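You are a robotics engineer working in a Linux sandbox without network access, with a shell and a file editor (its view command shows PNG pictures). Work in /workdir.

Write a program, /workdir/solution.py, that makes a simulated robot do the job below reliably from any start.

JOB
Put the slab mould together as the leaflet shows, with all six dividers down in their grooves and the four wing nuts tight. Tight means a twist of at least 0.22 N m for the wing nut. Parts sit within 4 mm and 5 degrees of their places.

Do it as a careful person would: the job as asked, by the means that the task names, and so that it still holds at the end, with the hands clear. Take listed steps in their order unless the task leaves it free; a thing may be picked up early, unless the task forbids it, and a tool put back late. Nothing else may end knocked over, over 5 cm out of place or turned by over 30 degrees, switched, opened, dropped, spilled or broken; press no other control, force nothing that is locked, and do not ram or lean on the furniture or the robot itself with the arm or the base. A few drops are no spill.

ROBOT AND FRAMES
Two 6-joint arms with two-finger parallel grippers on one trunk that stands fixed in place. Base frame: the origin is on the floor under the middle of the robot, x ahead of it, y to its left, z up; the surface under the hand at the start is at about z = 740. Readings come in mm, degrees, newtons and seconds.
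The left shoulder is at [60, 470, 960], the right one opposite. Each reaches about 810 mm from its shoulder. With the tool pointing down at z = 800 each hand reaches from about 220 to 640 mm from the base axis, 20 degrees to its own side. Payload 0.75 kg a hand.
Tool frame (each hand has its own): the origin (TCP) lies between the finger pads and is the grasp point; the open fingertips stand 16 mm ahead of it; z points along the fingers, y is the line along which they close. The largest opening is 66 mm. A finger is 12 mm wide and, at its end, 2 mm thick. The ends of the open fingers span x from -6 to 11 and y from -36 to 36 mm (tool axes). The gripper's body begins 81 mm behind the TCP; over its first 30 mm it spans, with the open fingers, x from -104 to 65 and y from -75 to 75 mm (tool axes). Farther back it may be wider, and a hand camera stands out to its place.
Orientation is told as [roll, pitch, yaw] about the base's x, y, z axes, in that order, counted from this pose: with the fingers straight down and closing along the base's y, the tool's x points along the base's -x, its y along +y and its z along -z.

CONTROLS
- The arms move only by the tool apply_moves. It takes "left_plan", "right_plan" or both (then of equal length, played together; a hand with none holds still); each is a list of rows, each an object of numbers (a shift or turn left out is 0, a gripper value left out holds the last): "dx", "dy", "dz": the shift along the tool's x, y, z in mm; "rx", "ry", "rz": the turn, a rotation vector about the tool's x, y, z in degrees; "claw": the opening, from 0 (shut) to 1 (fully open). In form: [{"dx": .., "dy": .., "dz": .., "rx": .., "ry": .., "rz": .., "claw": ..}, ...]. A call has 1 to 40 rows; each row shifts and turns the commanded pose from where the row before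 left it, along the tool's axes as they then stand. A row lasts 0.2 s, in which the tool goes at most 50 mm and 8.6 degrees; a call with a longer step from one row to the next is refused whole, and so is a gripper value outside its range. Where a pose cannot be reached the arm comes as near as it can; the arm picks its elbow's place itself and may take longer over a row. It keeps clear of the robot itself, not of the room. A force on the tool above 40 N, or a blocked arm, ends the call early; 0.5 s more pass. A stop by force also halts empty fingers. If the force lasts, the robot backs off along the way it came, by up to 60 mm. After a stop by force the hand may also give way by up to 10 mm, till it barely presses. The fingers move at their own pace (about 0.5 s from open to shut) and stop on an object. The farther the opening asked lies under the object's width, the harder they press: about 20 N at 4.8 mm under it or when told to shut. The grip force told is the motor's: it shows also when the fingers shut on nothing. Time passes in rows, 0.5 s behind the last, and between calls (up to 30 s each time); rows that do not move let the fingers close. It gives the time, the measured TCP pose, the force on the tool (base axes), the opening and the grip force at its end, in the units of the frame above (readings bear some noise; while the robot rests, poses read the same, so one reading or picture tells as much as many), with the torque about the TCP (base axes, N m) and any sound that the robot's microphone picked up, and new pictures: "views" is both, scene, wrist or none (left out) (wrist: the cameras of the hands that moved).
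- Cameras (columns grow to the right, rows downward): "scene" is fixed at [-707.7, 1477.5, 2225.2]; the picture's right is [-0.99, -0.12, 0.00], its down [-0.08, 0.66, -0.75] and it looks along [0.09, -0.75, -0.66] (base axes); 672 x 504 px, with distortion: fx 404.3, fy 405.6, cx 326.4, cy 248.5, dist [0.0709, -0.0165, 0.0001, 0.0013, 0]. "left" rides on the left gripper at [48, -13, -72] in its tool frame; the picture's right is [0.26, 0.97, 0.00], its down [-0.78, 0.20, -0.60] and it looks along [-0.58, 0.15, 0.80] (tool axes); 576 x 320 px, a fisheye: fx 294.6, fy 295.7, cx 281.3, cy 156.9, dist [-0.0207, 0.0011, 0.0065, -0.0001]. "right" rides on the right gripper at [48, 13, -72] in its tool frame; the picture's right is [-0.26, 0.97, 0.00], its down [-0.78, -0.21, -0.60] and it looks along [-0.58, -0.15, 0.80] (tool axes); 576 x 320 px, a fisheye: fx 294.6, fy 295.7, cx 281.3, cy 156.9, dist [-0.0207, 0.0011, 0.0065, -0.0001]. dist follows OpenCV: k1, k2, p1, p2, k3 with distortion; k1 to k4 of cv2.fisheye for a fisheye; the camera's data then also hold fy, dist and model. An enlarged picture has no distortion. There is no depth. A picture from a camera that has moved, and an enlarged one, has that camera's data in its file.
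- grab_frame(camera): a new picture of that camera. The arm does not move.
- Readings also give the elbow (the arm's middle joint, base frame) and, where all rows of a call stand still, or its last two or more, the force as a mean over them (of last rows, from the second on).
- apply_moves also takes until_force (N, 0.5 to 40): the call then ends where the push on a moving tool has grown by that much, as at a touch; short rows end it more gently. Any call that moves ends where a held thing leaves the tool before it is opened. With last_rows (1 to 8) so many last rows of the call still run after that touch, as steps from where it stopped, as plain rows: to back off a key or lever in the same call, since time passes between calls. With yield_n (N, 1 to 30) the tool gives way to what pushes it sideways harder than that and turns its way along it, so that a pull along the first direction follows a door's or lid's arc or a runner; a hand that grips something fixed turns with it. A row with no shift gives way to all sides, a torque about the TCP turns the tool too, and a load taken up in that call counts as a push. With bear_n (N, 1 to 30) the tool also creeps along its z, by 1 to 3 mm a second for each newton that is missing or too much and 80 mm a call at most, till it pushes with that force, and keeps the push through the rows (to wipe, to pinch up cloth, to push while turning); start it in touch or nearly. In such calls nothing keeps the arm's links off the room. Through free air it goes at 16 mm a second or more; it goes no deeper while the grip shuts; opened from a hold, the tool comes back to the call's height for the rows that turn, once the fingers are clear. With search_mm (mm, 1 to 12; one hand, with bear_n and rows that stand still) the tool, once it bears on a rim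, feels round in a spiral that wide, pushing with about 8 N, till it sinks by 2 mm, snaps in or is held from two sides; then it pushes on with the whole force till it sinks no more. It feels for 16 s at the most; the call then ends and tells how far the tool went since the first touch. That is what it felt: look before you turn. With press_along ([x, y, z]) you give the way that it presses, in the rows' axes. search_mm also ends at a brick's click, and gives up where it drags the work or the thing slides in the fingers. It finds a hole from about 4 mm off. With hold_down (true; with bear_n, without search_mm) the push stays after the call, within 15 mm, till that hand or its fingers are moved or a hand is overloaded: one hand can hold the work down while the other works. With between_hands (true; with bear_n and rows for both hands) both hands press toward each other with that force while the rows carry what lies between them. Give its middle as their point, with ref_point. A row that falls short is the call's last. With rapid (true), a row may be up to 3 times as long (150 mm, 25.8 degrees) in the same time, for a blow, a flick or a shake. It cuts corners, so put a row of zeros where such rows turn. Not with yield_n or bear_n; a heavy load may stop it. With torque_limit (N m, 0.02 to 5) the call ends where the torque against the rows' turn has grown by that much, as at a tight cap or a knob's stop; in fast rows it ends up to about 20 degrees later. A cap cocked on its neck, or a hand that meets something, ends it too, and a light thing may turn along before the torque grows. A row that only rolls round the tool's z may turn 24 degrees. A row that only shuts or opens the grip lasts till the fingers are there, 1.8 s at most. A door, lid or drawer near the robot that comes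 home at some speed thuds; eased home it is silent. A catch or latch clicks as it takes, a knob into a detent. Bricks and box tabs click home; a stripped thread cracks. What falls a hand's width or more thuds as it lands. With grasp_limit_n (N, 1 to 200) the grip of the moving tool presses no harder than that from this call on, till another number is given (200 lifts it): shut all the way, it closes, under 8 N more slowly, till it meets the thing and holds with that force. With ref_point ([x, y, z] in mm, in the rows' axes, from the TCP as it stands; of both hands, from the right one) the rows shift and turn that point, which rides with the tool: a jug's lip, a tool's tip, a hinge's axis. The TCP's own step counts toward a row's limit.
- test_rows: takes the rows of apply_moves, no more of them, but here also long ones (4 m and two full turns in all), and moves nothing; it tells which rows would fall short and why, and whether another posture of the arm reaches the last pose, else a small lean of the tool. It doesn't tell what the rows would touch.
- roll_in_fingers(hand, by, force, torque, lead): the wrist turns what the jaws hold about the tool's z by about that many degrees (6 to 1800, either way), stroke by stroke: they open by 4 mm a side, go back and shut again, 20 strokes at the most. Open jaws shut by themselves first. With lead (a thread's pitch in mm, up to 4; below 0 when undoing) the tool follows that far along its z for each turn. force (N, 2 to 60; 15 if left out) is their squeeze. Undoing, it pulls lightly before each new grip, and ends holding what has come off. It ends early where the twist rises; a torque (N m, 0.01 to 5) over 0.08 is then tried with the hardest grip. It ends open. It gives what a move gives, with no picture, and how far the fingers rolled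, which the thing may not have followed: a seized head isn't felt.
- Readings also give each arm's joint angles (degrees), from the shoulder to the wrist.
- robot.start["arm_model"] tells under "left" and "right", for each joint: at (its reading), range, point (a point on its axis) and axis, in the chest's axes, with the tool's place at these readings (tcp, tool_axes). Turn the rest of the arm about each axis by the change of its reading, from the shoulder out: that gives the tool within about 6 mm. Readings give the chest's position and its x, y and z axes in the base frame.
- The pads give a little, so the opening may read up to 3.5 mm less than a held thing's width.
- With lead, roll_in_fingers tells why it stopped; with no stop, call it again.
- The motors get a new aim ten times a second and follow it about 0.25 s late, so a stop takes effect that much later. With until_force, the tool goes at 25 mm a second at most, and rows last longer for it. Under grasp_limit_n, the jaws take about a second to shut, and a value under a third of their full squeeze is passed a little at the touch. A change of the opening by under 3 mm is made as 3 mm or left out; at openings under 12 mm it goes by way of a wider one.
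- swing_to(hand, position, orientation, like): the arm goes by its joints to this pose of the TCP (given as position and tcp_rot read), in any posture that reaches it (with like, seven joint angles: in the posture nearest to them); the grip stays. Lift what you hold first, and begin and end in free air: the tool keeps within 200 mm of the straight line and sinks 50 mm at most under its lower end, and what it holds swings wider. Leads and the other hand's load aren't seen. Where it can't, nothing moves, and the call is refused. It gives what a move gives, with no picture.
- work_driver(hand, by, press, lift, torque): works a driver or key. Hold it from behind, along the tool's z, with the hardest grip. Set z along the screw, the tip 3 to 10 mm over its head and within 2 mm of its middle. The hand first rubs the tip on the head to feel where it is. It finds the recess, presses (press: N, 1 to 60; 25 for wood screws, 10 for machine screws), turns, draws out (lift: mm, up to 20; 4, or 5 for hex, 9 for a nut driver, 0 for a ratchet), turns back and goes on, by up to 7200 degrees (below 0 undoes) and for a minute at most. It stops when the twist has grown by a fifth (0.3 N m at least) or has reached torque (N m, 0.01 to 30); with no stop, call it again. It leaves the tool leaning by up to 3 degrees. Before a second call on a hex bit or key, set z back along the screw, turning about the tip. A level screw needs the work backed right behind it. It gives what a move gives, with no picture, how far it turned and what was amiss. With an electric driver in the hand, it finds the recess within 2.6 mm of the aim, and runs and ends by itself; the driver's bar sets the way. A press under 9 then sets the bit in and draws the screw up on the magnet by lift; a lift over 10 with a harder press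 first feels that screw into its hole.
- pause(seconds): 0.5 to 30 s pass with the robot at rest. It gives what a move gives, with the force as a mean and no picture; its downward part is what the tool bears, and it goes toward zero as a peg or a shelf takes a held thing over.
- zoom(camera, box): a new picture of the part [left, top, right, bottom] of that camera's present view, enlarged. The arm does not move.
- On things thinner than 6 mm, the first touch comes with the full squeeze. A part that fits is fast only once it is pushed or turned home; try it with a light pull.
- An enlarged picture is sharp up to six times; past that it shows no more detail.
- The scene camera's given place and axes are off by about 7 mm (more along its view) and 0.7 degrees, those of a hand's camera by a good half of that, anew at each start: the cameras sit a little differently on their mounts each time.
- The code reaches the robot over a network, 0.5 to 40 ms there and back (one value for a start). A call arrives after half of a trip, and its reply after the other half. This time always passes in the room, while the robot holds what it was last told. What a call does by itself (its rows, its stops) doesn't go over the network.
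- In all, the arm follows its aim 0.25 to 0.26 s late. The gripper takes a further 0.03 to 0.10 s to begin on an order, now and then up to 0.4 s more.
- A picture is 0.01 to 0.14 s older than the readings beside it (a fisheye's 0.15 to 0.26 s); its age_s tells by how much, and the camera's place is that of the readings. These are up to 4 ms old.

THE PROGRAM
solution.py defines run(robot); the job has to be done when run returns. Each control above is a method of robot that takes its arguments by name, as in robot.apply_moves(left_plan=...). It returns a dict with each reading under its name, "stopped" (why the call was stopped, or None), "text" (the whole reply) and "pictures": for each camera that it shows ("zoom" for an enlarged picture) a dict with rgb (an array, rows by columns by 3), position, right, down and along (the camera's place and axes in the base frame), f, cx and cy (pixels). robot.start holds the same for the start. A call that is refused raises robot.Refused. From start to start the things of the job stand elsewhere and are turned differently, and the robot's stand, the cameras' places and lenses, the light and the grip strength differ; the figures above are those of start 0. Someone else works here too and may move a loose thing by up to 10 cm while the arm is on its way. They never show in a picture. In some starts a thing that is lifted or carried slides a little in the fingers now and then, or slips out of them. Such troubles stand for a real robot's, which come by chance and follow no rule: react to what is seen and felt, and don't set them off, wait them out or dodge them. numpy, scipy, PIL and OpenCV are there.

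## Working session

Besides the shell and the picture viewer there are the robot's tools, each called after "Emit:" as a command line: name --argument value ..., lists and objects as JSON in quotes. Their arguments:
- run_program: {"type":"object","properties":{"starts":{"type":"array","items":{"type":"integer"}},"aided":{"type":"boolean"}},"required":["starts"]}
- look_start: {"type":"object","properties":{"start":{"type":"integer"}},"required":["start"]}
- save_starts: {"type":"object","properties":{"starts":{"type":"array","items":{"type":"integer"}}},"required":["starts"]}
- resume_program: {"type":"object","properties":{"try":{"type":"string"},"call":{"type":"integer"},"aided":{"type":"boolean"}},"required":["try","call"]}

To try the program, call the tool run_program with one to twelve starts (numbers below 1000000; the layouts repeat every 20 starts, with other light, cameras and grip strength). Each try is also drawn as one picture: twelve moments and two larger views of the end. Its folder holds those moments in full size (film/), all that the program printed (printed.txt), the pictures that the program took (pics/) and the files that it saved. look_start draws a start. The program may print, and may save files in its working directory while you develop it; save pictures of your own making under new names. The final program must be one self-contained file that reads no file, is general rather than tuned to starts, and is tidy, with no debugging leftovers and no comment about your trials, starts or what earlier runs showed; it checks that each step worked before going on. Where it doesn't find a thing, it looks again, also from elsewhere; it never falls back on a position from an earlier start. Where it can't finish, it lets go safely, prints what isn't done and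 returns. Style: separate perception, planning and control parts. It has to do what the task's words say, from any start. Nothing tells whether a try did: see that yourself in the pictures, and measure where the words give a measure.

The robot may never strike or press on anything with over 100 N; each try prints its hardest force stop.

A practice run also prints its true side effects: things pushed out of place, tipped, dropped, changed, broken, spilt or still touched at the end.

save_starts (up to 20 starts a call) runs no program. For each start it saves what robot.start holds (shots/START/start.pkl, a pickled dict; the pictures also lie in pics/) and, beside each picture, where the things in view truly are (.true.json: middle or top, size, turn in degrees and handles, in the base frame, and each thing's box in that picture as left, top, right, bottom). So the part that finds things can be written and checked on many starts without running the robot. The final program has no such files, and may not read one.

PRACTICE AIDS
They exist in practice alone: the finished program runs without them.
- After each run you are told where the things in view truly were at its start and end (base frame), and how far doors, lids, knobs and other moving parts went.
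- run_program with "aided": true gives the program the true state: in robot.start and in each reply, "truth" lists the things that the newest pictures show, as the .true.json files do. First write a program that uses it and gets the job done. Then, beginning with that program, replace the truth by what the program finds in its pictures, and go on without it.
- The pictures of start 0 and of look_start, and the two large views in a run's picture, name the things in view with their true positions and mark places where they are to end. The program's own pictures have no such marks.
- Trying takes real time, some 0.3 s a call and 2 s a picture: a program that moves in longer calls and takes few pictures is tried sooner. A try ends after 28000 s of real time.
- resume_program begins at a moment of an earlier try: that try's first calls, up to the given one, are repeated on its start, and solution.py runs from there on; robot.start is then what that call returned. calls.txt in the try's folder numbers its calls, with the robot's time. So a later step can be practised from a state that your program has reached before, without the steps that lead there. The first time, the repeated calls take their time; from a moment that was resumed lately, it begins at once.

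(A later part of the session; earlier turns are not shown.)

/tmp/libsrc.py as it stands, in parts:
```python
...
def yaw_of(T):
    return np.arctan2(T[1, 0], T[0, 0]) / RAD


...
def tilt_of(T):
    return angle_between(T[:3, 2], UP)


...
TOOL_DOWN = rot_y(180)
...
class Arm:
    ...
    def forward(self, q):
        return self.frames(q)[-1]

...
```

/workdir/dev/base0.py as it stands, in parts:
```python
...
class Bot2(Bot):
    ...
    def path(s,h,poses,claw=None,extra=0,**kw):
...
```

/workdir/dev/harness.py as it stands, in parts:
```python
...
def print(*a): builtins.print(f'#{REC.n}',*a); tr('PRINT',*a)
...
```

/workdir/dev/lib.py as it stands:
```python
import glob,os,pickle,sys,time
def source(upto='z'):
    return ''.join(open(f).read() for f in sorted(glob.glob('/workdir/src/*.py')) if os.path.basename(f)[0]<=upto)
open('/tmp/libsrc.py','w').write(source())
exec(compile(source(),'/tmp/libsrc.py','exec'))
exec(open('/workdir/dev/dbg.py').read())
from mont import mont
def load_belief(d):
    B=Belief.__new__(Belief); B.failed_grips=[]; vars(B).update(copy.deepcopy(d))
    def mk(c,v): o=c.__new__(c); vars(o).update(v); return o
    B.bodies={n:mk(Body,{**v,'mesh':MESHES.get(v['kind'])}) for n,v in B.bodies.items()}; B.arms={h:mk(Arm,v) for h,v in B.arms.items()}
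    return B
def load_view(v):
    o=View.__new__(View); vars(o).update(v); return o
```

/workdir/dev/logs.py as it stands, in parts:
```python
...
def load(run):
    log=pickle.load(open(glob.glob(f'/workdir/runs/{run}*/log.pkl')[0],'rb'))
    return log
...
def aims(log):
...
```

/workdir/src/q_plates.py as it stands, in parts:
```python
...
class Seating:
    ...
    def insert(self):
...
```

```bash
cd /workdir; grep -v "   fit" runs/028_start40/trace.txt | tail -32 | cut -c1-260
```

```text
#134 released side #2 [ 0.6 -0.5  0.   0.6 -0.4  0. ]
#134 CHECKPOINT  ['side +'] t 205.8
#134 == carry end #0 left [-72.   0.  26.] faces [ 0.64 -0.   -0.77] end #0 [477.1 274.4 775. ] yaw 3 pitch -0 roll -0 tilt 0 true-est [-3.1 -0.4 -0. ] yaw 3.0 tilt 0
#142 clasp left end #0 gap 11.2
#144 pass end #0 held [-71.   0.  26.] faces [ 0.64 -0.01 -0.77] to [ 0.  0. 26.] faces [-0.14  0.   -0.99] [300. -38. 850.]
#160 clasp right end #0 gap 11.2
#167 check ends [-0.7 -1.1 75.9 -0.7 -0.2 74.6] lag [0. 0. 0.] pad [-0.3  0.2 25.7] lean -8.1 gap 11.2 true-est [-4.1 -0.2 -0.2] yaw 1.0 tilt 1 1.0
#170 check ends [ 0.1 -0.3 55.3  0.1 -0.5 55.5] lag [0. 0. 0.] pad [-0.3  0.2 25.7] lean -8.1 gap 11.2 true-est [-3.7 -0.4 -0.4] yaw 0.0 tilt 0 0.6
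#170 peck 0 [ 0.1 -0.3 55.3  0.1 -0.5 55.5]
#173 check ends [-0.4 -0.6 42.7 -0.4 -0.7 42.9] lag [-0.4 -0.7  1. ] pad [-0.3  0.2 25.7] lean -8.1 gap 11.2 true-est [-3.3 -1.1 -0.8] yaw 0.0 tilt 1 0.6
#178 check ends [ 1.4  0.3  0.   1.4 -0.2  0.6] lag [ 1.8 -0.2  3.7] pad [-0.3  0.2 25.7] lean -8.2 gap 11.2 true-est [-3.2 -0.9 -0.3] yaw 0.0 tilt 0 0.3
#178 lowered True
#184 released end #0 [ 1.5 -0.4  0.   1.5 -0.2  0. ]
#184 CHECKPOINT  ['end -'] t 283.5
#184 == carry end #1 left [ 0.  0. 26.] faces [ 0.  0. -1.] end #1 [474.9 318.9 775. ] yaw 3 pitch -0 roll -0 tilt 0 true-est [-2.9 -1.9  0. ] yaw 3.0 tilt 0
#193 clasp left end #1 gap 11.2
#194 !! apply_moves: ['stopped in row 7 (left hand): the held thing left the tool; the commanded pose is now the measured one']
#194 PRINT end +: the end #1 has slipped out of the hand
#194 CHECKPOINT trouble ['end -'] t 297.1
#195 search plate end #1 [475.8 318.2 806.5] yaw 3 pitch -0 roll -1 tilt 1 true-est [ -4.8  -2.2 -31.5] yaw 3.0 tilt 0
#202 found plate end #1 [474.5 319.2 774.3] yaw 3 pitch -0 roll -0 tilt 0 true-est [-3.5 -3.2  0.7] yaw 3.0 tilt 0
#211 inspected True end #1 [474.6 317.9 775. ] yaw -177 pitch -0 roll -180 tilt 180 true-est [-3.6 -1.9 -0. ] yaw 3.0 tilt 0
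#211 PRINT end +: no hand can take the end #1
#211 CHECKPOINT trouble ['end -'] t 326.0
#211 PRINT end +: no hand can take the end #1
#211 CHECKPOINT trouble ['end -'] t 326.0
#211 PRINT end +: no hand can take the end #1
#211 CHECKPOINT trouble ['end -'] t 326.0
#211 PRINT end +: no hand can take the end #1
#211 CHECKPOINT trouble ['end -'] t 326.0
#211 PRINT end +: no hand can take the end #1
#212 PRINT Not done: end +, long 0, long 1, short 0, short 1, short 2, short 3, wing nut 1, wing nut 2, wing nut 3, wing nut 4
```

```bash
cd /workdir; grep -v "   fit" runs/028_start41/trace.txt | head -60 | cut -c1-260
```

```text
#7 found wall holder [550. 393.] 3
#9 found divider holder [ 532. -276.] 0
#27 found base [539.  33.] 10
#39 front 337.5 back 727.2094242294571 ('base', array([536.3,  26.9])) ('wall holder', array([551.4, 382.7])) ('divider holder', array([ 525.7, -252.2]))
#39 CHECKPOINT  ['survey'] t 77.3
#42 spot [486. 308. 758.] nut #0 [485.6 310.1 762. ] tilt 0 yaw 1 roll -0 true-est [ 5.4  0.9 -0. ] yaw 1.0 tilt 0
#43 spot [418. 272. 758.] nut #1 [416.3 277.  750.7] tilt 79 yaw -118 roll -22 true-est [ 5.7 -0.  -0.7] yaw -118.0 tilt 80
#44 spot [484. 358. 758.] nut #2 [484.5 357.3 762. ] tilt 0 yaw 1 roll -0 true-est [ 5.5  0.7 -0. ] yaw 1.0 tilt 0
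#45 spot [428. 356. 758.] nut #3 [427.4 356.2 762.1] tilt 0 yaw 1 roll 0 true-est [ 5.6 -0.2 -0.1] yaw 1.0 tilt 0
#48 sight True nut #1 [416.5 277.1 751.2] tilt 79 yaw -118 roll -22 true-est [ 5.5 -0.1 -1.2] yaw -118.0 tilt 80 in tool [-64.1  12.7 109.6] gap 66.0
#51 sight True nut #1 [416.1 277.  750.3] tilt 79 yaw -118 roll -21 true-est [ 5.9  0.  -0.3] yaw -118.0 tilt 80 in tool [-62.5  15.9 106.3] gap 66.0
#51 == take left nut #1 wing askew 90 lean 19
#54 sight True nut #1 [416.3 276.6 750.9] tilt 80 yaw -118 roll -21 true-est [ 5.7  0.4 -0.9] yaw -118.0 tilt 80 in tool [-26.1   0.2  57.2] gap 38.1
#57 sight True nut #1 [416.2 276.7 750.9] tilt 80 yaw -118 roll -22 true-est [ 5.8  0.3 -0.9] yaw -118.0 tilt 80 in tool [-11.9   1.1  15.8] gap 38.1
#61 sight True nut #1 [413.8 276.2 777.7] tilt 79 yaw -125 roll -22 true-est [ 6.2  0.8 -0.7] yaw -125.0 tilt 79 in tool [-13.5   0.6  14.1] gap 19.0
#61 set down [425. 316. 759.] tilt 92 lean 8
#64 sight True nut #1 [422.7 304.7 791.5] tilt 92 yaw -7 roll 2 true-est [ 6.3  0.3 -0.5] yaw -7.0 tilt 93 in tool [-13.8   0.6  14.4] gap 19.0
#69 spot [424. 305. 758.] nut #1 [422.5 305.1 758.6] tilt 90 yaw -7 roll 14 true-est [ 6.5 -0.1 -0.6] yaw -7.0 tilt 90
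#69 right_nut True nut #1
#69 CHECKPOINT  ['gathering the nuts'] t 121.0
#82 !! apply_moves: ['stopped in row 4 (left hand): the held thing left the tool; the commanded pose is now the measured one']
#86 PRINT placing the base: the base is not where it was
#86 CHECKPOINT trouble ['gathering the nuts'] t 148.2
#89 found base [477.  52.] 13
#107 hauled to [460.  72.  54.] at [488.  53.] 44.3 {'left': ((-139.0, 95.0), np.float64(6.5664829772506295), 6), 'right': ((-139.0, -95.0), np.float64(67.55856855399254), 0)}
#111 PRINT placing the base: the wall holder is not where it was
#111 CHECKPOINT trouble ['gathering the nuts'] t 190.1
#114 found wall holder [552. 386.] 2
#118 PRINT placing the base: the wall holder is not where it was
#118 CHECKPOINT trouble ['gathering the nuts'] t 205.9
#120 found wall holder [553. 387.] 2
#124 PRINT placing the base: the wall holder is not where it was
#124 CHECKPOINT trouble ['gathering the nuts'] t 220.8
#127 found wall holder [553. 386.] 1
#131 PRINT placing the base: the wall holder is not where it was
#131 CHECKPOINT trouble ['gathering the nuts'] t 237.4
#135 found wall holder [551. 387.] 2
#139 PRINT placing the base: the wall holder is not where it was
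#141 == carry side #2 left [-60.   0.  26.] faces [ 0.14  0.   -0.99] side #2 [552.8 404.8 775. ] yaw 1 pitch -0 roll -0 tilt 0 true-est [ 4.2 -1.8 -0. ] yaw 1.0 tilt 0
#147 clasp left side #2 gap 19.4
#149 pass side #2 held [-60.   0.  25.] faces [ 0.14  0.   -0.99] to [60.  0. 26.] faces [-0.59  0.   -0.81] [300.   5. 850.]
#159 PRINT side -: the divider holder is not where it was
#159 CHECKPOINT trouble ['gathering the nuts'] t 287.0
#161 found divider holder [ 531. -254.] 4
#161 pass side #2 held [-60.  -0.  25.] faces [ 0.14 -0.   -0.99] to [60.  0. 26.] faces [-0.59  0.   -0.81] [300.   5. 850.]
#172 PRINT side -: the divider holder is not where it was
#172 CHECKPOINT trouble ['gathering the nuts'] t 306.5
#174 found divider holder [ 533. -254.] 4
#174 pass side #2 held [-60.  -0.  25.] faces [ 0.14 -0.   -0.99] to [60.  0. 26.] faces [-0.59  0.   -0.81] [300.   5. 850.]
#184 PRINT side -: the divider holder is not where it was
#184 CHECKPOINT trouble ['gathering the nuts'] t 325.0
#186 found divider holder [ 533. -255.] 4
#186 pass side #2 held [-60.  -0.  25.] faces [ 0.14 -0.   -0.99] to [60.  0. 26.] faces [-0.59  0.   -0.81] [300.   5. 850.]
#197 PRINT side -: the divider holder is not where it was
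#197 CHECKPOINT trouble ['gathering the nuts'] t 344.9
#199 found divider holder [ 533. -255.] 4
#199 pass side #2 held [-60.  -0.  25.] faces [ 0.14  0.   -0.99] to [60.  0. 26.] faces [-0.59  0.   -0.81] [300.   5. 850.]
#212 clasp right side #2 gap 19.4
#214 pass side #2 held [59.  0. 26.] faces [-0.59  0.   -0.81] to [-60.   0.  26.] faces [ 0.14  0.   -0.99] [300.   5. 850.]
#226 clasp left side #2 gap 19.4
```

```bash
cd /workdir; grep -v "   fit" runs/028_start11/trace.txt | tail -42 | cut -c1-260
```

```text
#353 released short #2 [ 0.5 -0.4  0.   0.5 -0.2 -0. ]
#353 CHECKPOINT  ['short 0'] t 537.7
#353 == carry short #3 right [-74.   0.  26.] faces [ 0.69 -0.   -0.72] short #3 [ 464.1 -111.1  775. ] yaw 2 pitch 0 roll -0 tilt 0 true-est [-0.1 -3.9 -0. ] yaw 1.0 tilt 0
#360 clasp right short #3 gap 3.2
#362 pass short #3 held [-73.  -0.  26.] faces [ 0.69 -0.01 -0.72] to [ 0.  0. 26.] faces [-0.07  0.   -1.  ] [300.  40. 850.]
#376 clasp left short #3 gap 3.2
#384 check ends [ 3.7 -1.3 69.2  3.7 -1.  71.5] lag [0. 0. 0.] pad [ 1.4  0.  22.9] lean -3.1 gap 3.2 true-est [ 4.7 -2.8 -0.4] yaw 180.0 tilt 1 -179.8
#387 check ends [-1.4  1.2 55.  -1.4  1.4 55.9] lag [0. 0. 0.] pad [ 1.3  0.  22.8] lean -3.1 gap 3.2 true-est [ 4.8 -3.5 -0.4] yaw 180.0 tilt 0 -179.8
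#390 peck 0 [ 0.8  0.2 55.1  0.8  0.3 55.3]
#393 check ends [-0.4 -0.2 42.9 -0.4 -0.7 42.1] lag [-0.1  0.5  0.4] pad [ 1.6 -0.  22.7] lean -3.1 gap 3.2 true-est [ 4.2 -3.1 -0.5] yaw 179.0 tilt 1 179.9
#398 check ends [ 0.4 -0.6  0.5  0.4 -0.5  0.3] lag [0.2 1.2 3.6] pad [ 1.3 -0.  22.7] lean -3.0 gap 3.2 true-est [ 5.  -3.2 -0.4] yaw 180.0 tilt 0 -179.8
#398 lowered True
#404 released short #3 [ 0.5 -0.7  0.   0.5 -0.7 -0. ]
#404 CHECKPOINT  ['short 1'] t 628.6
#404 == carry short #4 right [-74.   0.  26.] faces [ 0.69 -0.   -0.72] short #4 [ 464.8 -151.7  775. ] yaw 2 pitch 0 roll -0 tilt 0 true-est [ 0.2 -3.3 -0. ] yaw 1.0 tilt 0
#412 clasp right short #4 gap 3.2
#414 pass short #4 held [-74.  -0.  24.] faces [ 0.68 -0.01 -0.73] to [ 0.  0. 26.] faces [-0.07  0.   -1.  ] [299.  40. 850.]
#428 clasp left short #4 gap 3.2
#436 check ends [ 4.6  1.3 69.6  4.6  0.6 71. ] lag [0. 0. 0.] pad [ 1.4 -0.  23.6] lean -3.0 gap 3.2 true-est [ 5.2 -2.8 -1.3] yaw 179.0 tilt 0 180.0
#439 check ends [ 0.3 -0.4 55.5  0.3  0.1 56. ] lag [0. 0. 0.] pad [ 1.4 -0.  23.5] lean -3.0 gap 3.2 true-est [ 4.9 -3.2 -0.8] yaw 180.0 tilt 0 -179.6
#439 peck 0 [ 0.3 -0.4 55.5  0.3  0.1 56. ]
#442 check ends [-1.1 -0.3 42.1 -1.1 -0.7 41.4] lag [ 0.8  0.7 -0.4] pad [ 1.4 -0.  23.5] lean -2.7 gap 3.2 true-est [ 4.6 -2.7 -0.8] yaw 180.0 tilt 1 -179.8
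#447 check ends [-1.1 -0.3  0.4 -1.1 -0.   0.3] lag [1.6 0.3 3.6] pad [ 1.2 -0.  23.8] lean -2.8 gap 3.2 true-est [ 5.6 -3.3 -0.4] yaw 180.0 tilt 1 -179.5
#447 lowered True
#453 released short #4 [-1.  -0.2  0.  -1.  -0.3 -0. ]
#453 CHECKPOINT  ['short 2'] t 717.6
#453 == carry short #5 right [-74.   0.  26.] faces [ 0.69 -0.   -0.72] short #5 [ 466.1 -191.7  775. ] yaw 2 pitch 0 roll -0 tilt 0 true-est [-1.1 -4.3  0. ] yaw 1.0 tilt 0
#461 clasp right short #5 gap 3.2
#463 pass short #5 held [-74.  -0.  26.] faces [ 0.69 -0.01 -0.73] to [ 0.  0. 26.] faces [-0.07  0.   -1.  ] [299.  40. 850.]
#479 clasp left short #5 gap 3.2
#481 PRINT short 3: a place is out of the right hand's reach
#481 CHECKPOINT trouble ['short 2'] t 769.4
#481 PRINT short 3: a place is out of the right hand's reach
#481 CHECKPOINT trouble ['short 2'] t 769.4
#481 PRINT short 3: a place is out of the right hand's reach
#481 CHECKPOINT trouble ['short 2'] t 769.4
#481 PRINT short 3: a place is out of the right hand's reach
#481 CHECKPOINT trouble ['short 2'] t 769.4
#481 PRINT short 3: a place is out of the right hand's reach
#481 CHECKPOINT trouble ['short 2'] t 769.4
#481 PRINT short 3: a place is out of the right hand's reach
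#488 PRINT Not done: short 3, wing nut 1, wing nut 2, wing nut 3, wing nut 4
```

```bash
cd /workdir; cat dev/logs.py dev/forces.py; cd dev; python3 forces.py 028_start11 470 488 left | cut -c1-200; python3 forces.py 028_start11 470 488 right | cut -c1-200
```

```text
import sys; sys.path.insert(0,'/workdir/dev')
from lib import *
def load(run):
    log=pickle.load(open(glob.glob(f'/workdir/runs/{run}*/log.pkl')[0],'rb'))
    return log
def unpack(rep):
    rep=dict(rep); rep['pictures']={k:{**p,'rgb':cv2.imdecode(p['rgb'],1)} for k,p in rep['pictures'].items()}; return rep
def aims(log):
    st=log[0][2]; arms={h:Arm(st,h) for h in HANDS}; aim={h:read_pose(st,h) for h in HANDS}
    for n,(name,kw,rep) in enumerate(log):
        if isinstance(rep,str): continue
        if name=='swing_to':
            h=kw['hand']; aim[h]=read_pose({h+'_position':kw['position'],h+'_tcp_rot':kw['orientation']},h)
        if name=='apply_moves':
            for h in HANDS:
                if h+'_plan' in kw:
                    tr=[]
                    for r in kw[h+'_plan']:
                        aim[h]=aim[h]@to_pose([r.get(k,0) for k in ROW_KEYS]); tr.append(arms[h].inverse(aim[h]))
                    yield n,h,arms[h],tr,arms[h].read(rep),rep
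                    if rep['stopped']: aim[h]=read_pose(rep,h)
def survey(s):
    log=pickle.load(open(f'/workdir/runs/{"012" if s<10 else "013"}_start{s}/log.pkl','rb'))
    th={}
    for n,kw,r in log:
        for t in r.get('truth',[]): th[(t['name'],tuple(t['centre']))]=t
    return unpack(log[0][2]),[(kw['camera'],{**log[i-1][2],**unpack(r)}) for i,(n,kw,r) in enumerate(log) if n=='grab_frame'],list(th.values())
def snaps(s):
    st,P,th=survey(s); out=[]
    for (B,rgb,h),(h,r) in zip(pickle.load(open(f'/tmp/snap{s}.pkl','rb')),P):
        for b in B.bodies.values(): b.mesh=MESHES.get(b.kind)
        out.append((B,View(r['pictures'][h],h)))
    return out,th
def views(run,ck,lo=0,hi=1e9):
    log=load(run); out=[]
    B0=load_belief(pickle.load(open(glob.glob(f'/workdir/runs/{run}*/ck{ck}.pkl')[0],'rb'))[0]); last=log[0][2]
    for i,(n,kw,r) in enumerate(log):
        if isinstance(r,str): continue
        if 'left_position' in r: last=r
        if n in('grab_frame','zoom') and lo<=i<=hi:
            B=B0.copy(); B.follow(last); p=unpack(r)['pictures']; out.append((i,B,View(p.get('zoom') or p[kw['camera']],kw['camera'])))
    return out
from logs import *
run,lo,hi=sys.argv[1],int(sys.argv[2]),int(sys.argv[3]); hand=sys.argv[4] if len(sys.argv)>4 else None
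log=load(run)
for n,h,arm,tr,q,rep in aims(log):
    if lo<=n<=hi and hand in(None,h):
        A=arm.forward(tr[-1]) if tr[-1] is not None else np.eye(4); P=read_pose(rep,h)
        print(n,h,len(tr),'pos',P[:3,3].round(1),'aim-pos',(A-P)[:3,3].round(1),'F',rep[h+'_ft_force'],'gap',rep[h+'_finger_gap'],'STOP' if rep['stopped'] else '')
470 left 12 pos [303.3  38.6 945.5] aim-pos [-0.9 -6.2  8.2] F [-4.1, 6.5, -1.2] gap 29.9 
473 left 3 pos [301.9  33.9 927. ] aim-pos [-2.6 -2.1  3.2] F [0.6, -0.3, 3.1] gap 29.9 
474 left 6 pos [301.9  34.4 889. ] aim-pos [1.2 1.2 2.6] F [0.3, -0.1, 1.2] gap 29.9 
475 left 2 pos [300.5  36.8 884.8] aim-pos [ 3.  -1.  15.8] F [3.5, -5.7, -1.4] gap 29.9 
476 left 2 pos [301.5  35.7 888.8] aim-pos [ 4.2 -4.3 19.4] F [-0.2, 0.2, -3.4] gap 29.9 
478 left 2 pos [303.4  36.3 888. ] aim-pos [ 2.8 -1.1 15.9] F [3.9, -7.6, -0.2] gap 29.9 
479 left 4 pos [303.3  36.4 888.1] aim-pos [ 2.9 -1.2 15.8] F [2.5, -6.1, 0.0] gap 3.2 
482 left 19 pos [421.8  40.9 815.5] aim-pos [ 2.1 -0.1  5.4] F [0.2, -0.7, 2.0] gap 3.2 
484 left 2 pos [420.4  41.4 803.9] aim-pos [ 2.1 -0.9  4.5] F [0.7, -0.7, 2.1] gap 3.2 
485 left 8 pos [420.   41.5 781. ] aim-pos [ 2.7 -1.6  5.6] F [3.1, -3.7, 2.3] gap 3.2 
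486 left 4 pos [419.5  42.5 778.9] aim-pos [ 3.2 -2.6  7.7] F [2.4, -1.9, 0.8] gap 17.2 
487 left 10 pos [418.7  43.3 832.4] aim-pos [ 6.1 -5.5 25.5] F [-0.1, -0.1, -2.8] gap 17.2 
488 left 19 pos [296.  464.6 985.2] aim-pos [0.3 3.3 1.8] F [4.6, -0.6, 1.2] gap 65.8 
480 right 3 pos [307.8 -49.6 883.8] aim-pos [1.4 4.5 8.8] F [-1.4, -1.2, -0.3] gap 30.3 
481 right 14 pos [ 302.8 -236.   956.7] aim-pos [ 1.5 -0.5  6.2] F [3.6, 3.4, -1.5] gap 30.3 
488 right 19 pos [ 285.9 -468.5  976.8] aim-pos [ 5.5 -0.6  7.1] F [-0.5, 1.8, -3.2] gap 66.0 
```

```bash
cd /workdir; grep -v "   fit" runs/028_start12/trace.txt | sed -n 1,70p | cut -c1-220
```

```text
#5 found wall holder [463. 397.] -9
#7 found divider holder [ 493. -183.] 5
#23 found base [461.  95.] 91
#35 front 247.5 back 631.8812934463093 ('base', array([491.9, 123.1])) ('wall holder', array([467.2, 413.3])) ('divider holder', array([ 487.1, -197. ]))
#35 CHECKPOINT  ['survey'] t 74.6
#38 spot [344. 386. 758.] nut #0 [341.9 390.8 759.3] tilt 90 yaw 176 roll 1 true-est [-4.9  6.2 -1.3] yaw 176.0 tilt 90
#39 spot [398. 396. 758.] nut #1 [397.4 394.9 761.9] tilt 0 yaw -4 roll -0 true-est [-5.4  6.1  0.1] yaw -4.0 tilt 0
#40 spot [318. 316. 758.] nut #2 [316.6 320.2 750. ] tilt 83 yaw 149 roll 20 true-est [-4.6  5.8 -1. ] yaw 149.0 tilt 83
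#41 spot [556. 300. 758.] None
#42 spot [240. 298. 758.] None
#43 spot [392. 280. 758.] None
#46 spot [386. 284. 758.] None
#49 spot [578. 300. 758.] None
#52 spot [578. 302. 758.] None
#53 spot [480. 364. 758.] None
#54 spot [446. 372. 758.] None
#57 spot [466. 520. 758.] nut #3 [467.6 517.4 749.9] tilt 74 yaw -1 roll -3 true-est [-4.6  6.6  1.1] yaw -3.0 tilt 76
#60 sight True nut #2 [315.  319.8 750.9] tilt 83 yaw 149 roll 20 true-est [-3.   6.2 -1.9] yaw 149.0 tilt 83 in tool [-56.8   9.6 120.1] gap 66.0
#63 sight True nut #2 [314.8 319.6 749.9] tilt 83 yaw 149 roll 20 true-est [-2.8  6.4 -0.9] yaw 149.0 tilt 83 in tool [-61.4  13.4 112.7] gap 66.0
#63 == take left nut #2 tips askew 59 lean 24
#66 sight True nut #2 [315.1 319.8 750.4] tilt 83 yaw 149 roll 20 true-est [-3.1  6.2 -1.4] yaw 149.0 tilt 83 in tool [15.4 -0.  48.8] gap 54.0
#69 sight True nut #2 [315.1 319.8 750.3] tilt 84 yaw 148 roll 21 true-est [-3.1  6.2 -1.3] yaw 149.0 tilt 83 in tool [0.  1.1 9.5] gap 54.0
#73 stayed 1.5 [-1.9, 0.5, 2.3]
#76 sight True nut #2 [314.  319.6 779.3] tilt 84 yaw 148 roll 20 true-est [-3.   6.4 -0.3] yaw 149.0 tilt 83 in tool [-0.4  0.1 10.3] gap 38.2
#76 set down [390. 349. 752.] tilt 16 lean 44
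#77 !! apply_moves: ['stopped in row 22 (left hand): the held thing left the tool; the commanded pose is now the measured one']
#77 PRINT gathering the nuts: the nut #2 has slipped out of the hand
#77 CHECKPOINT trouble ['survey'] t 137.2
#82 spot [318. 316. 758.] nut #2 [314.1 318.8 752.4] tilt 89 yaw -98 roll -19 true-est [-3.1  6.2 -2.4] yaw -98.0 tilt 89
#85 sight True nut #2 [314.  319.1 750.6] tilt 88 yaw -99 roll -20 true-est [-3.   5.9 -0.6] yaw -98.0 tilt 89 in tool [-59.4  15.8 116.9] gap 66.0
#88 sight True nut #2 [313.7 319.5 750.4] tilt 88 yaw -99 roll -20 true-est [-2.7  5.5 -0.4] yaw -98.0 tilt 89 in tool [-61.8  13.  111.5] gap 66.0
#88 == take left nut #2 wing askew 90 lean 16
#91 sight True nut #2 [313.2 319.4 750.3] tilt 87 yaw -99 roll -20 true-est [-2.2  5.6 -0.3] yaw -98.0 tilt 89 in tool [27.9  2.7 55.9] gap 38.0
#95 stayed 1.2 [3.4, -3.1, -1.5]
#96 sight True nut #2 [313.3 319.4 750. ] tilt 87 yaw -99 roll -19 true-est [-2.3  5.6  0. ] yaw -98.0 tilt 89 in tool [16.1 -2.2 14.3] gap 38.0
#99 stayed 2.2 [1.5, -3.7, -0.8]
#102 sight True nut #2 [311.7 324.5 777. ] tilt 86 yaw 78 roll 19 true-est [-2.7  5.5  0. ] yaw -101.0 tilt 87 in tool [20.5 -1.  14.2] gap 19.0
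#102 set down [397. 352. 759.] tilt 91 lean 4
#103 !! apply_moves: ['heard: thud', 'stopped in row 6 (left hand): the held thing left the tool; the commanded pose is now the measured one']
#103 PRINT gathering the nuts: the nut #2 has slipped out of the hand
#103 CHECKPOINT trouble ['survey'] t 174.6
#107 spot [552. 300. 758.] None
#110 spot [238. 240. 758.] None
#113 spot [562. 302. 758.] None
#114 spot [240. 302. 758.] None
#115 spot [394. 282. 758.] None
#118 spot [388. 286. 758.] None
#121 spot [576. 302. 758.] None
#124 spot [580. 302. 758.] None
#125 spot [444. 374. 758.] None
#126 spot [486. 366. 758.] None
#126 CHECKPOINT  ['gathering the nuts'] t 203.8
#143 hauled to [365.  95.  90.] at [363.  96.] 90.3 {'left': ((139.0, 95.0), np.float64(-78.0158823726463), 0), 'right': ((-139.0, 95.0), np.float64(96.89185479711719), 0)}
#158 hauled to [365.  96.  90.] at [363.  96.] 90.3 {'left': ((139.0, 95.0), np.float64(-78.22669820201952), 0), 'right': ((-139.0, 95.0), np.float64(108.62276567005478), 0)}
#158 CHECKPOINT  ['placing the base'] t 256.6
#158 == carry side #2 left [ 0.  0. 26.] faces [ 0.  0. -1.] side #2 [467.5 435.2 775. ] yaw -4 pitch -0 roll 0 tilt 0 true-est [-4.5  4.8  0. ] yaw -4.0 tilt 0
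#165 clasp left side #2 gap 19.2
#172 check ends [ 0.7 -2.9 87.1  0.6  0.7 89.6] lag [0. 0. 0.] pad [-1.   0.1 24.3] lean -0.5 gap 19.2 true-est [-3.6  4.4  0.6] yaw 91.0 tilt 1 90.9
#175 check ends [-0.2 -2.6 70.2 -0.2 -0.5 69.3] lag [0. 0. 0.] pad [-1.   0.1 24.3] lean -0.4 gap 19.2 true-est [-4.4  4.8  0.3] yaw 90.0 tilt 1 90.6
#176 peck 0 [ 1.   0.  65.5  1.   0.7 66.2]
#179 check ends [-0.3  0.  52.8 -0.3 -0.5 54.7] lag [ 0.8 -0.2 -0.1] pad [-1.   0.1 24.2] lean -0.4 gap 19.2 true-est [-3.4  4.1  0.2] yaw 90.0 tilt 1 90.1
#183 check ends [-0.2 -1.3 42.5 -0.2 -1.  44. ] lag [ 1.6  0.1 16.5] pad [-1.1  0.1 24.3] lean -1.0 gap 19.2 true-est [-4.5  5.2  0.8] yaw 90.0 tilt 0 90.2
#189 check ends [-0.4 -0.7 -0.2 -0.4 -0.5  0.3] lag [1.4 0.1 2.2] pad [-1.  0. 24.] lean -1.1 gap 19.2 true-est [-4.   4.7 -0. ] yaw 90.0 tilt 0 90.2
#189 lowered True
#195 released side #2 [-0.6 -0.5  0.  -0.6 -0.4  0. ]
#195 CHECKPOINT  ['side -'] t 303.4
#195 == carry side #3 left [ 0.  0. 26.] faces [ 0.  0. -1.] side #3 [471.5 485.6 775. ] yaw -4 pitch 0 roll 1 tilt 1 true-est [-4.5  4.4 -0. ] yaw -4.0 tilt 0
#201 clasp left side #3 gap 19.2
#208 check ends [-3.2 -0.8 89.1 -3.2  1.3 89. ] lag [0. 0. 0.] pad [-0.  -0.1 25.2] lean -0.1 gap 19.2 true-est [-4.4  5.6 -1. ] yaw -89.0 tilt 0 -89.5
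#211 check ends [ 1.7  1.6 69.3  1.7  1.1 69. ] lag [0. 0. 0.] pad [-0.  -0.1 25.2] lean -0.1 gap 19.2 true-est [-3.4  5.6 -0.2] yaw -90.0 tilt 0 -90.0
```

```bash
cd /workdir/dev; python3 forces.py 028_start12 70 78 left | cut -c1-200; python3 forces.py 028_start12 95 104 left | cut -c1-200; cat > /tmp/p.py <<'E'
import sys; sys.path.insert(0,'/workdir/dev')
from logs import *
log=load('028_start12')
for n,h,arm,tr,q,rep in aims(log):
    if n in (77,103):
        print(n,rep['text'][:900])
        for k,t in enumerate(tr):
            A=arm.forward(t); print(k+1,A[:3,3].round(),round(tilt_of(A@TOOL_DOWN)),round(yaw_of(A@TOOL_DOWN)),t.round())
for n in list(range(74,84))+list(range(100,108)):
    r=log[n][2]
    print(n,log[n][0],r.get('time_s'),[(t['centre'],t['tilt']) for t in r.get('truth',[]) if 'nut' in t['name']])
E
python3 /tmp/p.py
```

```text
70 left 2 pos [303.1 330.1 753.8] aim-pos [ 6.8 -1.5  1.1] F [-7.0, 3.3, 9.5] gap 53.4 
71 left 2 pos [304.9 329.1 754. ] aim-pos [ 8.2 -4.1  7. ] F [-1.0, 1.3, -2.6] gap 54.0 
72 left 2 pos [305.2 329.3 754.8] aim-pos [ 7.8 -1.5  6.8] F [-0.8, 0.2, -1.9] gap 54.0 
73 left 2 pos [303.2 329.9 754. ] aim-pos [ 3.4 -0.2  1.7] F [-1.9, 0.5, 2.3] gap 54.0 
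74 left 4 pos [303.5 330.1 753.9] aim-pos [ 3.1 -0.4  1.8] F [-0.2, -0.6, 3.4] gap 38.2 
75 left 7 pos [303.7 332.  782.4] aim-pos [ 5.4 -0.7  7.3] F [1.1, -1.1, -4.0] gap 38.2 
77 left 22 pos [391.  319.6 806.4] aim-pos [ 1.3 -2.   3.6] F [-0.1, 1.4, 1.1] gap 0.0 STOP
78 left 9 pos [394.2 322.3 863.2] aim-pos [ 2.4 -3.9  5.5] F [0.1, -0.3, -3.4] gap 0.0 
95 left 2 pos [321.1 335.2 770.5] aim-pos [2.5 0.5 5.6] F [3.4, -3.1, -1.5] gap 38.0 
97 left 2 pos [321.5 335.2 770.4] aim-pos [4.8 1.3 0.3] F [-5.9, -0.7, 10.8] gap 37.6 
98 left 2 pos [322.7 336.2 771. ] aim-pos [5.8 1.  5.8] F [0.9, -3.0, 0.9] gap 37.8 
99 left 2 pos [322.6 337.6 771.5] aim-pos [1.9 3.1 4.3] F [1.5, -3.7, -0.8] gap 38.0 
100 left 4 pos [322.6 339.3 771.6] aim-pos [1.9 1.4 4.2] F [1.8, -3.7, 2.5] gap 19.2 
101 left 7 pos [322.3 345.2 800.1] aim-pos [ 6.8 -4.4  8.2] F [-1.2, -0.1, -2.8] gap 19.0 
103 left 15 pos [334.6 355.8 874. ] aim-pos [ 36.5  14.1 -74.5] F [-1.6, 1.3, 0.8] gap 0.0 STOP
104 left 22 pos [320.5 318.3 975.5] aim-pos [ 0.8 -2.9  1.2] F [-3.8, 2.9, -2.4] gap 65.6 
77 time_s: 137.2
left_position: [391.0, 319.6, 806.4]
left_tcp_rot: [-2.9, 46.7, -172.2]
left_ft_force: [-0.1, 1.4, 1.1]
left_mean force: [1.13, 0.24, 2.05]
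left_wrist_torque: [-0.09, 0.02, -0.03]
left_finger_gap: 0.0
left_grasp_force: 22.6
left_joint angles: [43.7, 19.2, 0.0, 140.1, -103.5, 38.2, -30.9]
left_elbow: [172.1, 363.1, 1224.0]
right_position: [291.2, -468.0, 987.2]
right_tcp_rot: [0.9, -0.3, 1.8]
right_ft_force: [-0.3, 0.4, -0.4]
right_mean force: [0.43, -0.21, -0.25]
right_wrist_torque: [-0.02, -0.01, -0.04]
right_finger_gap: 66.0
right_grasp_force: 0.0
right_joint angles: [-0.3, -22.6, 0.0, 126.6, 1.0, 75.8, -2.5]
right_elbow: [-0.1, -469.7, 1260.0]
left joints allow a turn about the tool's z of: [140.0, -200.0]
chest position: [0.0, 0.2, 960.0]
chest axes: [[1.0, 0.0, 0.0], [0.0, 1.0, 0.0], [0.0, 0.0, 1.0]]
stopped in row 22 (left hand): the held thing left the tool; the comm
1 [313. 331. 807.] 20 -130 [  17.   15.  128.   24.   49. -131.]
2 [313. 333. 833.] 19 -129 [  17.   10.  128.   21.   53. -127.]
3 [313. 334. 860.] 19 -129 [  17.    6.  126.   20.   58. -124.]
4 [310. 344. 868.] 15 -130 [  19.    4.  126.   13.   60. -119.]
5 [305. 359. 869.] 11 -131 [  20.    3.  127.    6.   60. -114.]
6 [307. 373. 872.] 10 -132 [  22.    1.  128.   -1.   61. -110.]
7 [312. 384. 875.] 11 -135 [  24.    1.  128.   -8.   60. -106.]
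8 [319. 393. 878.] 15 -137 [  26.    0.  129.  -15.   59. -102.]
9 [328. 400. 880.] 20 -141 [ 28.  -0. 130. -22.  58. -98.]
10 [339. 403. 882.] 24 -144 [ 30.  -0. 131. -29.  56. -94.]
11 [349. 403. 878.] 29 -148 [ 32.   1. 132. -37.  54. -89.]
12 [360. 398. 879.] 33 -152 [ 34.   1. 134. -44.  51. -84.]
13 [371. 389. 879.] 37 -156 [ 36.   2. 135. -52.  48. -79.]
14 [380. 376. 879.] 41 -161 [ 38.   3. 136. -60.  46. -73.]
15 [387. 361. 878.] 44 -165 [ 40.   4. 138. -69.  43. -67.]
16 [391. 342. 877.] 47 -169 [ 42.   4. 139. -78.  41. -60.]
17 [392. 325. 871.] 48 -173 [ 44.   6. 140. -87.  39. -52.]
18 [392. 323. 844.] 48 -173 [ 44.  11. 140. -94.  38. -43.]
19 [391. 320. 821.] 47 -173 [  44.   16.  141. -101.   38.  -35.]
20 [392. 318. 810.] 47 -172 [  44.   19.  140. -104.   38.  -31.]
21 [392. 318. 810.] 47 -172 [  44.   19.  140. -104.   38.  -31.]
22 [392. 318. 810.] 47 -172 [  44.   19.  140. -104.   38.  -31.]
103 time_s: 174.6
left_position: [334.6, 355.8, 874.0]
left_tcp_rot: [-0.6, -16.2, 86.9]
left_ft_force: [-1.6, 1.3, 0.8]
left_wrist_torque: [-0.05, -0.07, 0.0]
left_finger_gap: 0.0
left_grasp_force: 25.5
left_joint angles: [32.2, 4.8, 0.0, 124.0, -16.7, 59.7, 128.6]
left_elbow: [132.0, 424.9, 1254.0]
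right_position: [291.2, -468.1, 987.4]
right_tcp_rot: [0.9, -0.3, 1.9]
right_ft_force: [0.0, -0.5, 0.3]
right_wrist_torque: [-0.01, -0.02, -0.02]
right_finger_gap: 66.0
right_grasp_force: 0.1
right_joint angles: [-0.4, -22.6, 0.0, 126.6, 1.0, 75.8, -2.5]
right_elbow: [-0.1, -469.7, 1260.0]
left joints allow a turn about the tool's z of: [300.0, -40.0]
chest position: [0.0, 0.2, 960.0]
chest axes: [[1.0, 0.0, 0.0], [0.0, 1.0, 0.0], [0.0, 0.0, 1.0]]
heard: thud
stopped in row 6 (left hand): the held thing left the tool; the commanded pose is now the measured one
1 [329. 342. 824.] 21 74 [ 38.  13. 127. -25.  52. 130.]
2 [329. 343. 850.] 21 75 [ 38.   9. 126. -24.  57. 128.]
3 [329. 345. 876.] 22 76 [ 38.   5. 124. -23.  61. 127.]
4 [332. 348. 886.] 20 79 [ 36.   4. 123. -21.  63. 127.]
5 [338. 350. 884.] 17 85 [ 33.   4. 123. -18.  61. 128.]
6 [344. 355. 875.] 14 91 [ 30.   5. 123. -15.  58. 130.]
7 [351. 358. 873.] 11 96 [ 28.   5. 123. -12.  56. 131.]
8 [360. 362. 870.] 8 102 [ 25.   5. 123. -10.  54. 132.]
9 [369. 367. 868.] 5 108 [ 22.   6. 123.  -7.  52. 134.]
10 [373. 374. 860.] 4 113 [ 19.   6. 124.  -4.  49. 135.]
11 [372. 372. 834.] 3 112 [ 19.  10. 125.  -4.  44. 134.]
12 [372. 371. 811.] 3 111 [ 19.  13. 126.  -4.  39. 133.]
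13 [371. 370. 799.] 2 111 [ 19.  15. 126.  -3.  37. 133.]
14 [371. 370. 799.] 2 111 [ 19.  15. 126.  -3.  37. 133.]
15 [371. 370. 799.] 2 111 [ 19.  15. 126.  -3.  37. 133.]
74 apply_moves 130.0 [([339.0, 397.0, 758.0], 90), ([463.0, 524.0, 751.0], 76), ([312.0, 326.0, 749.0], 83)]
75 apply_moves 132.0 [([339.0, 397.0, 758.0], 90), ([463.0, 524.0, 751.0], 76), ([311.0, 326.0, 779.0], 83)]
76 zoom None [([339.0, 397.0, 758.0], 90), ([463.0, 524.0, 751.0], 76), ([311.0, 326.0, 779.0], 83)]
77 apply_moves 137.2 [([339.0, 397.0, 758.0], 90), ([463.0, 524.0, 751.0], 76), ([311.0, 325.0, 751.0], 89)]
78 apply_moves 139.5 [([339.0, 397.0, 758.0], 90), ([463.0, 524.0, 751.0], 76), ([311.0, 325.0, 750.0], 89)]
79 apply_moves 145.1 [([339.0, 397.0, 758.0], 90), ([463.0, 524.0, 751.0], 76), ([311.0, 325.0, 750.0], 89)]
80 swing_to 145.8 [([339.0, 397.0, 758.0], 90), ([463.0, 524.0, 751.0], 76), ([311.0, 325.0, 750.0], 89)]
81 grab_frame None [([392.0, 401.0, 762.0], 0), ([339.0, 397.0, 758.0], 90), ([463.0, 524.0, 751.0], 76), ([311.0, 325.0, 750.0], 89)]
82 zoom None [([392.0, 401.0, 762.0], 0), ([339.0, 397.0, 758.0], 90), ([463.0, 524.0, 751.0], 76), ([311.0, 325.0, 750.0], 89)]
83 apply_moves 151.2 [([392.0, 401.0, 762.0], 0), ([339.0, 397.0, 758.0], 90), ([463.0, 524.0, 751.0], 76), ([311.0, 325.0, 750.0], 89)]
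100 apply_moves 170.3 [([339.0, 397.0, 758.0], 90), ([463.0, 524.0, 751.0], 76), ([310.0, 326.0, 750.0], 88)]
101 apply_moves 172.2 [([339.0, 397.0, 758.0], 90), ([463.0, 524.0, 751.0], 76), ([309.0, 330.0, 777.0], 87)]
102 zoom None [([339.0, 397.0, 758.0], 90), ([463.0, 524.0, 751.0], 76), ([309.0, 330.0, 777.0], 87)]
103 apply_moves 174.6 [([339.0, 397.0, 758.0], 90), ([463.0, 524.0, 751.0], 76), ([-22.0, 431.0, 29.0], 122)]
104 apply_moves 179.6 [([339.0, 397.0, 758.0], 90), ([463.0, 524.0, 751.0], 76), ([-75.0, 482.0, 8.0], 115)]
105 swing_to 180.3 [([339.0, 397.0, 758.0], 90), ([463.0, 524.0, 751.0], 76), ([-75.0, 482.0, 8.0], 115)]
106 grab_frame None [([392.0, 401.0, 762.0], 0), ([339.0, 397.0, 758.0], 90), ([463.0, 524.0, 751.0], 76), ([-75.0, 482.0, 8.0], 115)]
107 zoom None [([392.0, 401.0, 762.0], 0), ([339.0, 397.0, 758.0], 90), ([463.0, 524.0, 751.0], 76), ([-75.0, 482.0, 8.0], 115)]
```

```bash
cd /workdir; cat src/l_nuts.py; grep -h "left the tool" runs/02[5-8]*/trace.txt -H | cut -c1-150
```

```text
# ----------------------------------------------------------------------------
# Planning: grips on nuts and places to set them down
# ----------------------------------------------------------------------------

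# The ways to hold a nut: the opening before, the least and the largest gap after, the point between the pads.
NUT_HOLDS = {
    "hub": (38.0, 13.5, 18.0, np.array([0.0, 0.0, 6.0])),
    "tips": (54.0, 35.5, 41.0, np.array([0.0, 0.0, 16.0])),
    "wing": (38.0, 16.5, 25.0, np.array([15.0, 0.0, 13.5])),
}
HUB_GRIP_Z = 17.5
TOPPLING_TILT, RIGHTING_LEAN, SHIFTING_COST = 24, 34, 60


def nut_access(belief, room, hand, T, hold):
    return floor_access(belief, room, hand, T, NUT_HOLDS[hold][0])


def hub_grip(heading):
    """The tool's pose in the nut's frame, with the fingers on the hub beside the wings."""
    return tool_pose((0, 0, HUB_GRIP_Z), heading) @ shift(x=-1)


def hub_grips():
    """Grips (strain, pose in the nut's frame) on an upright nut."""
    for heading, skew, rise in itertools.product((0, 180), (0, -12, 12), (0, 2, 4)):
        yield 0.5 * abs(skew) + 3 * rise, shift(z=rise) @ hub_grip(heading + skew)


def pinch(T, point, across, lean, depth):
    """A grip on a point of a nut at T that closes along a line in the world, and leans about it from the steepest."""
    ahead = unit(across[2] * across - UP)
    tool = shift(*apply(T, point))
    tool[:3, :3] = np.c_[np.cross(across, ahead), across, ahead]
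    return inv(T) @ tool @ rot_y(lean) @ shift(-PAD[0], 0, -depth)


def tip_grips(T, leans, shares=(1, 0.5, 0), depths=range(3, 14)):
    """Grips across the wing tips of a fallen nut, leaning towards its top."""
    tips = NUT_HOLDS["tips"][3] + np.outer((-1, 1), (WING_SPAN / 2, 0, 0))
    for side, lean, share, depth in itertools.product((-1, 1), leans, shares, depths):
        across = unit(side * T[:3, 0] * (1, 1, share))
        grip = pinch(T, NUT_HOLDS["tips"][3], across, lean * np.sign(np.cross(T[:3, 2], across)[2]), depth)
        shallow = max(apply(inv(grip), tips)[:, 2].max() - 10, 0)
        if shallow < 4.5:
            yield shallow ** 2 + 0.3 * angle_between(across, side * T[:3, 0]), grip


def wing_grips(T):
    """Grips on the lower and the upper edge of one wing of a fallen nut."""
    for wing, side, lean, depth in itertools.product((-1, 1), (-1, 1), range(-24, 25, 8), range(7, 14, 2)):
        yield (0.2 * abs(lean) + 0.4 * (depth - 7) ** 2,
               pinch(T, NUT_HOLDS["wing"][3] * (wing, 1, 1), side * T[:3, 2], lean, depth))


def free_spots(belief, hand, name):
    """Spots (cost, point) on a holder's floor that have room for a nut, the best first."""
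    room, shoulder = Room(belief, [name]), belief.arms[hand].shoulder
    holder = "wall holder" if hand == "left" else "divider holder"
    grid = (np.linspace(26 - half, half - 26, int(half / 5)) for half in MESHES[holder].high[:2])
    rated, spots = [], []
    for x, y in itertools.product(*grid):
        spot, width = apply(belief.pose(holder), (x, y, HOLDER_FLOOR)), 0
        while width < 54 and room.clearance(np.c_[circle(*spot[:2], width, 14), np.full(14, spot[2] + 9)]) > 6:
            width += 9
        if width > 18:
            rated.append((0.5 * (54 - width) + 0.04 * abs(norm((spot - shoulder)[:2]) - 370), spot))
    for cost, spot in sorted(rated, key=lambda option: option[0]):
        if all(norm(spot - other) > 24 for _, other in spots):
            spots.append((cost, spot))
    return spots[:12]


def plan_release(belief, hand, name, hold, grip, spots):
    """The cost of letting go of a fallen nut, and the nut's pose for it.

    It is so nearly upright that it falls on its foot; failing that, it lies the way that suits the next grip.
    """
    room, best, options = Room(belief, [name]), (np.inf, None), []
    fingers = hand_points(NUT_HOLDS[hold][2])
    points = np.r_[NUT_POINTS, apply(grip, fingers[fingers[:, 2] > -20])]
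    for lean in range(-44, 45, 4):
        turned = tool_pose((0, 0, 0), 0, lean) @ inv(grip)
        tilt, roll = tilt_of(turned), abs(np.arcsin(turned[2, 0])) / RAD
        turned = shift(*-apply(turned, NUT_MIDDLE / 2)[:2], -apply(turned, points)[:, 2].min()) @ turned
        if tilt <= TOPPLING_TILT:
            options.append((0.3 * tilt + 0.02 * tilt ** 2, turned))
        elif abs(tilt - 90) < 15 and roll < 26:
            options.append((SHIFTING_COST + 0.5 * roll + 0.5 * abs(tilt - 90), turned))
    for strain, turned in sorted(options, key=lambda option: option[0]):
        for (cost, spot), heading in itertools.product(spots, range(0, 360, 20)):
            T, cost = planar(*spot, heading) @ turned, cost + strain
            if cost < best[0] - 2:
                cost += nut_access(belief, room, hand, T @ grip, hold)
            if cost < best[0] - 2 and strain >= SHIFTING_COST:
                cost += min(20, *(nut_access(belief, room, hand, shift(z=1) @ T @ next_grip, "tips")
                                  for _, next_grip in tip_grips(T, [RIGHTING_LEAN], [1], [12])))
            if cost < best[0] - 2:
                best = (cost, T)
    return best


def plan_nut_grip(belief, name, hand):
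    """The best way (cost, hold, grip) to take a nut: by its hub, or so that it can be righted, or else shifted."""
    room, T, best = Room(belief, [name]), belief.pose(name), (np.inf, None, None)

    def best_of(hold, grips):
        return cheapest((strain + nut_access(belief, room, hand, T @ grip, hold), grip) for strain, grip in grips)

    if belief.arms[hand].stretch(tool_pose(T[:3, 3], 0)) > STRETCH_LIMIT + 100:
        return best
    if tilt_of(T) < 45:
        cost, grip = best_of("hub", hub_grips())
        return cost, "hub", grip
    spots = free_spots(belief, hand, name)
    for hold, grips in (*(("tips", tip_grips(T, leans)) for leans in ((44, 40), (36, 32), (28, 24))),
                        ("wing", wing_grips(T)), ("tips", tip_grips(T, range(-16, 17, 8)))):
        cost, grip = best_of(hold, grips)
        if cost + SHIFTING_COST * (hold == "wing") < best[0]:
            best = cheapest([best, (cost + plan_release(belief, hand, name, hold, grip, spots)[0], hold, grip)])
    return best


def plan_staging(belief, name):
    """A pose on top of a side wall at which one hand can leave a nut for the other."""
    base, room = belief.pose("base"), Room(belief, [name])

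    def cost(T):
        return sum(min(nut_access(belief, room, hand, T @ hub_grip(heading), "hub")
                       + 0.01 * belief.arms[hand].stretch(T @ hub_grip(heading)) for heading in (0, 180))
                   for hand in HANDS)

    places = [base @ shift(u, side * (STUD_V + 1), MOULD_TOP) for u in range(-92, 93, 23) for side in (-1, 1)]
    best = min(places, key=cost)
    return best if cost(best) < np.inf else None


def screwing_hand(belief, stud):
    """The hand that stands better over a stud."""
    point = apply(belief.pose("base"), (*stud, STUD_TOP + HUB_GRIP_Z))

    def comfort(hand):
        T = tool_pose(point, bearing(belief.arms[hand].shoulder, point))
        return min(ease(belief, hand, T), 30 if hand == "left" else 25)

    return max(HANDS, key=comfort)
runs/025_start3/trace.txt:#861 !! apply_moves: ['stopped in row 6 (left hand): the held thing left the tool; the commanded pose is now the measured on
runs/025_start4/trace.txt:#190 !! apply_moves: ['stopped in row 6 (left hand): the held thing left the tool; the commanded pose is now the measured on
runs/027_start10/trace.txt:#331 !! apply_moves: ['stopped in row 4 (right hand): the held thing left the tool; the commanded pose is now the measured 
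runs/027_start12/trace.txt:#317 !! apply_moves: ['stopped in row 7 (right hand): the held thing left the tool; the commanded pose is now the measured 
runs/027_start12/trace.txt:#592 !! apply_moves: ['stopped in row 5 (left hand): the held thing left the tool; the commanded pose is now the measured o
runs/028_start10/trace.txt:#294 !! apply_moves: ['stopped in row 36 (right hand): the held thing left the tool; the commanded pose is now the measured
runs/028_start12/trace.txt:#77 !! apply_moves: ['stopped in row 22 (left hand): the held thing left the tool; the commanded pose is now the measured o
runs/028_start12/trace.txt:#103 !! apply_moves: ['heard: thud', 'stopped in row 6 (left hand): the held thing left the tool; the commanded pose is now
runs/028_start40/trace.txt:#194 !! apply_moves: ['stopped in row 7 (left hand): the held thing left the tool; the commanded pose is now the measured o
runs/028_start41/trace.txt:#82 !! apply_moves: ['stopped in row 4 (left hand): the held thing left the tool; the commanded pose is now the measured on
runs/028_start42/trace.txt:#534 !! apply_moves: ['stopped in row 24 (left hand): the held thing left the tool; the commanded pose is now the measured 
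```

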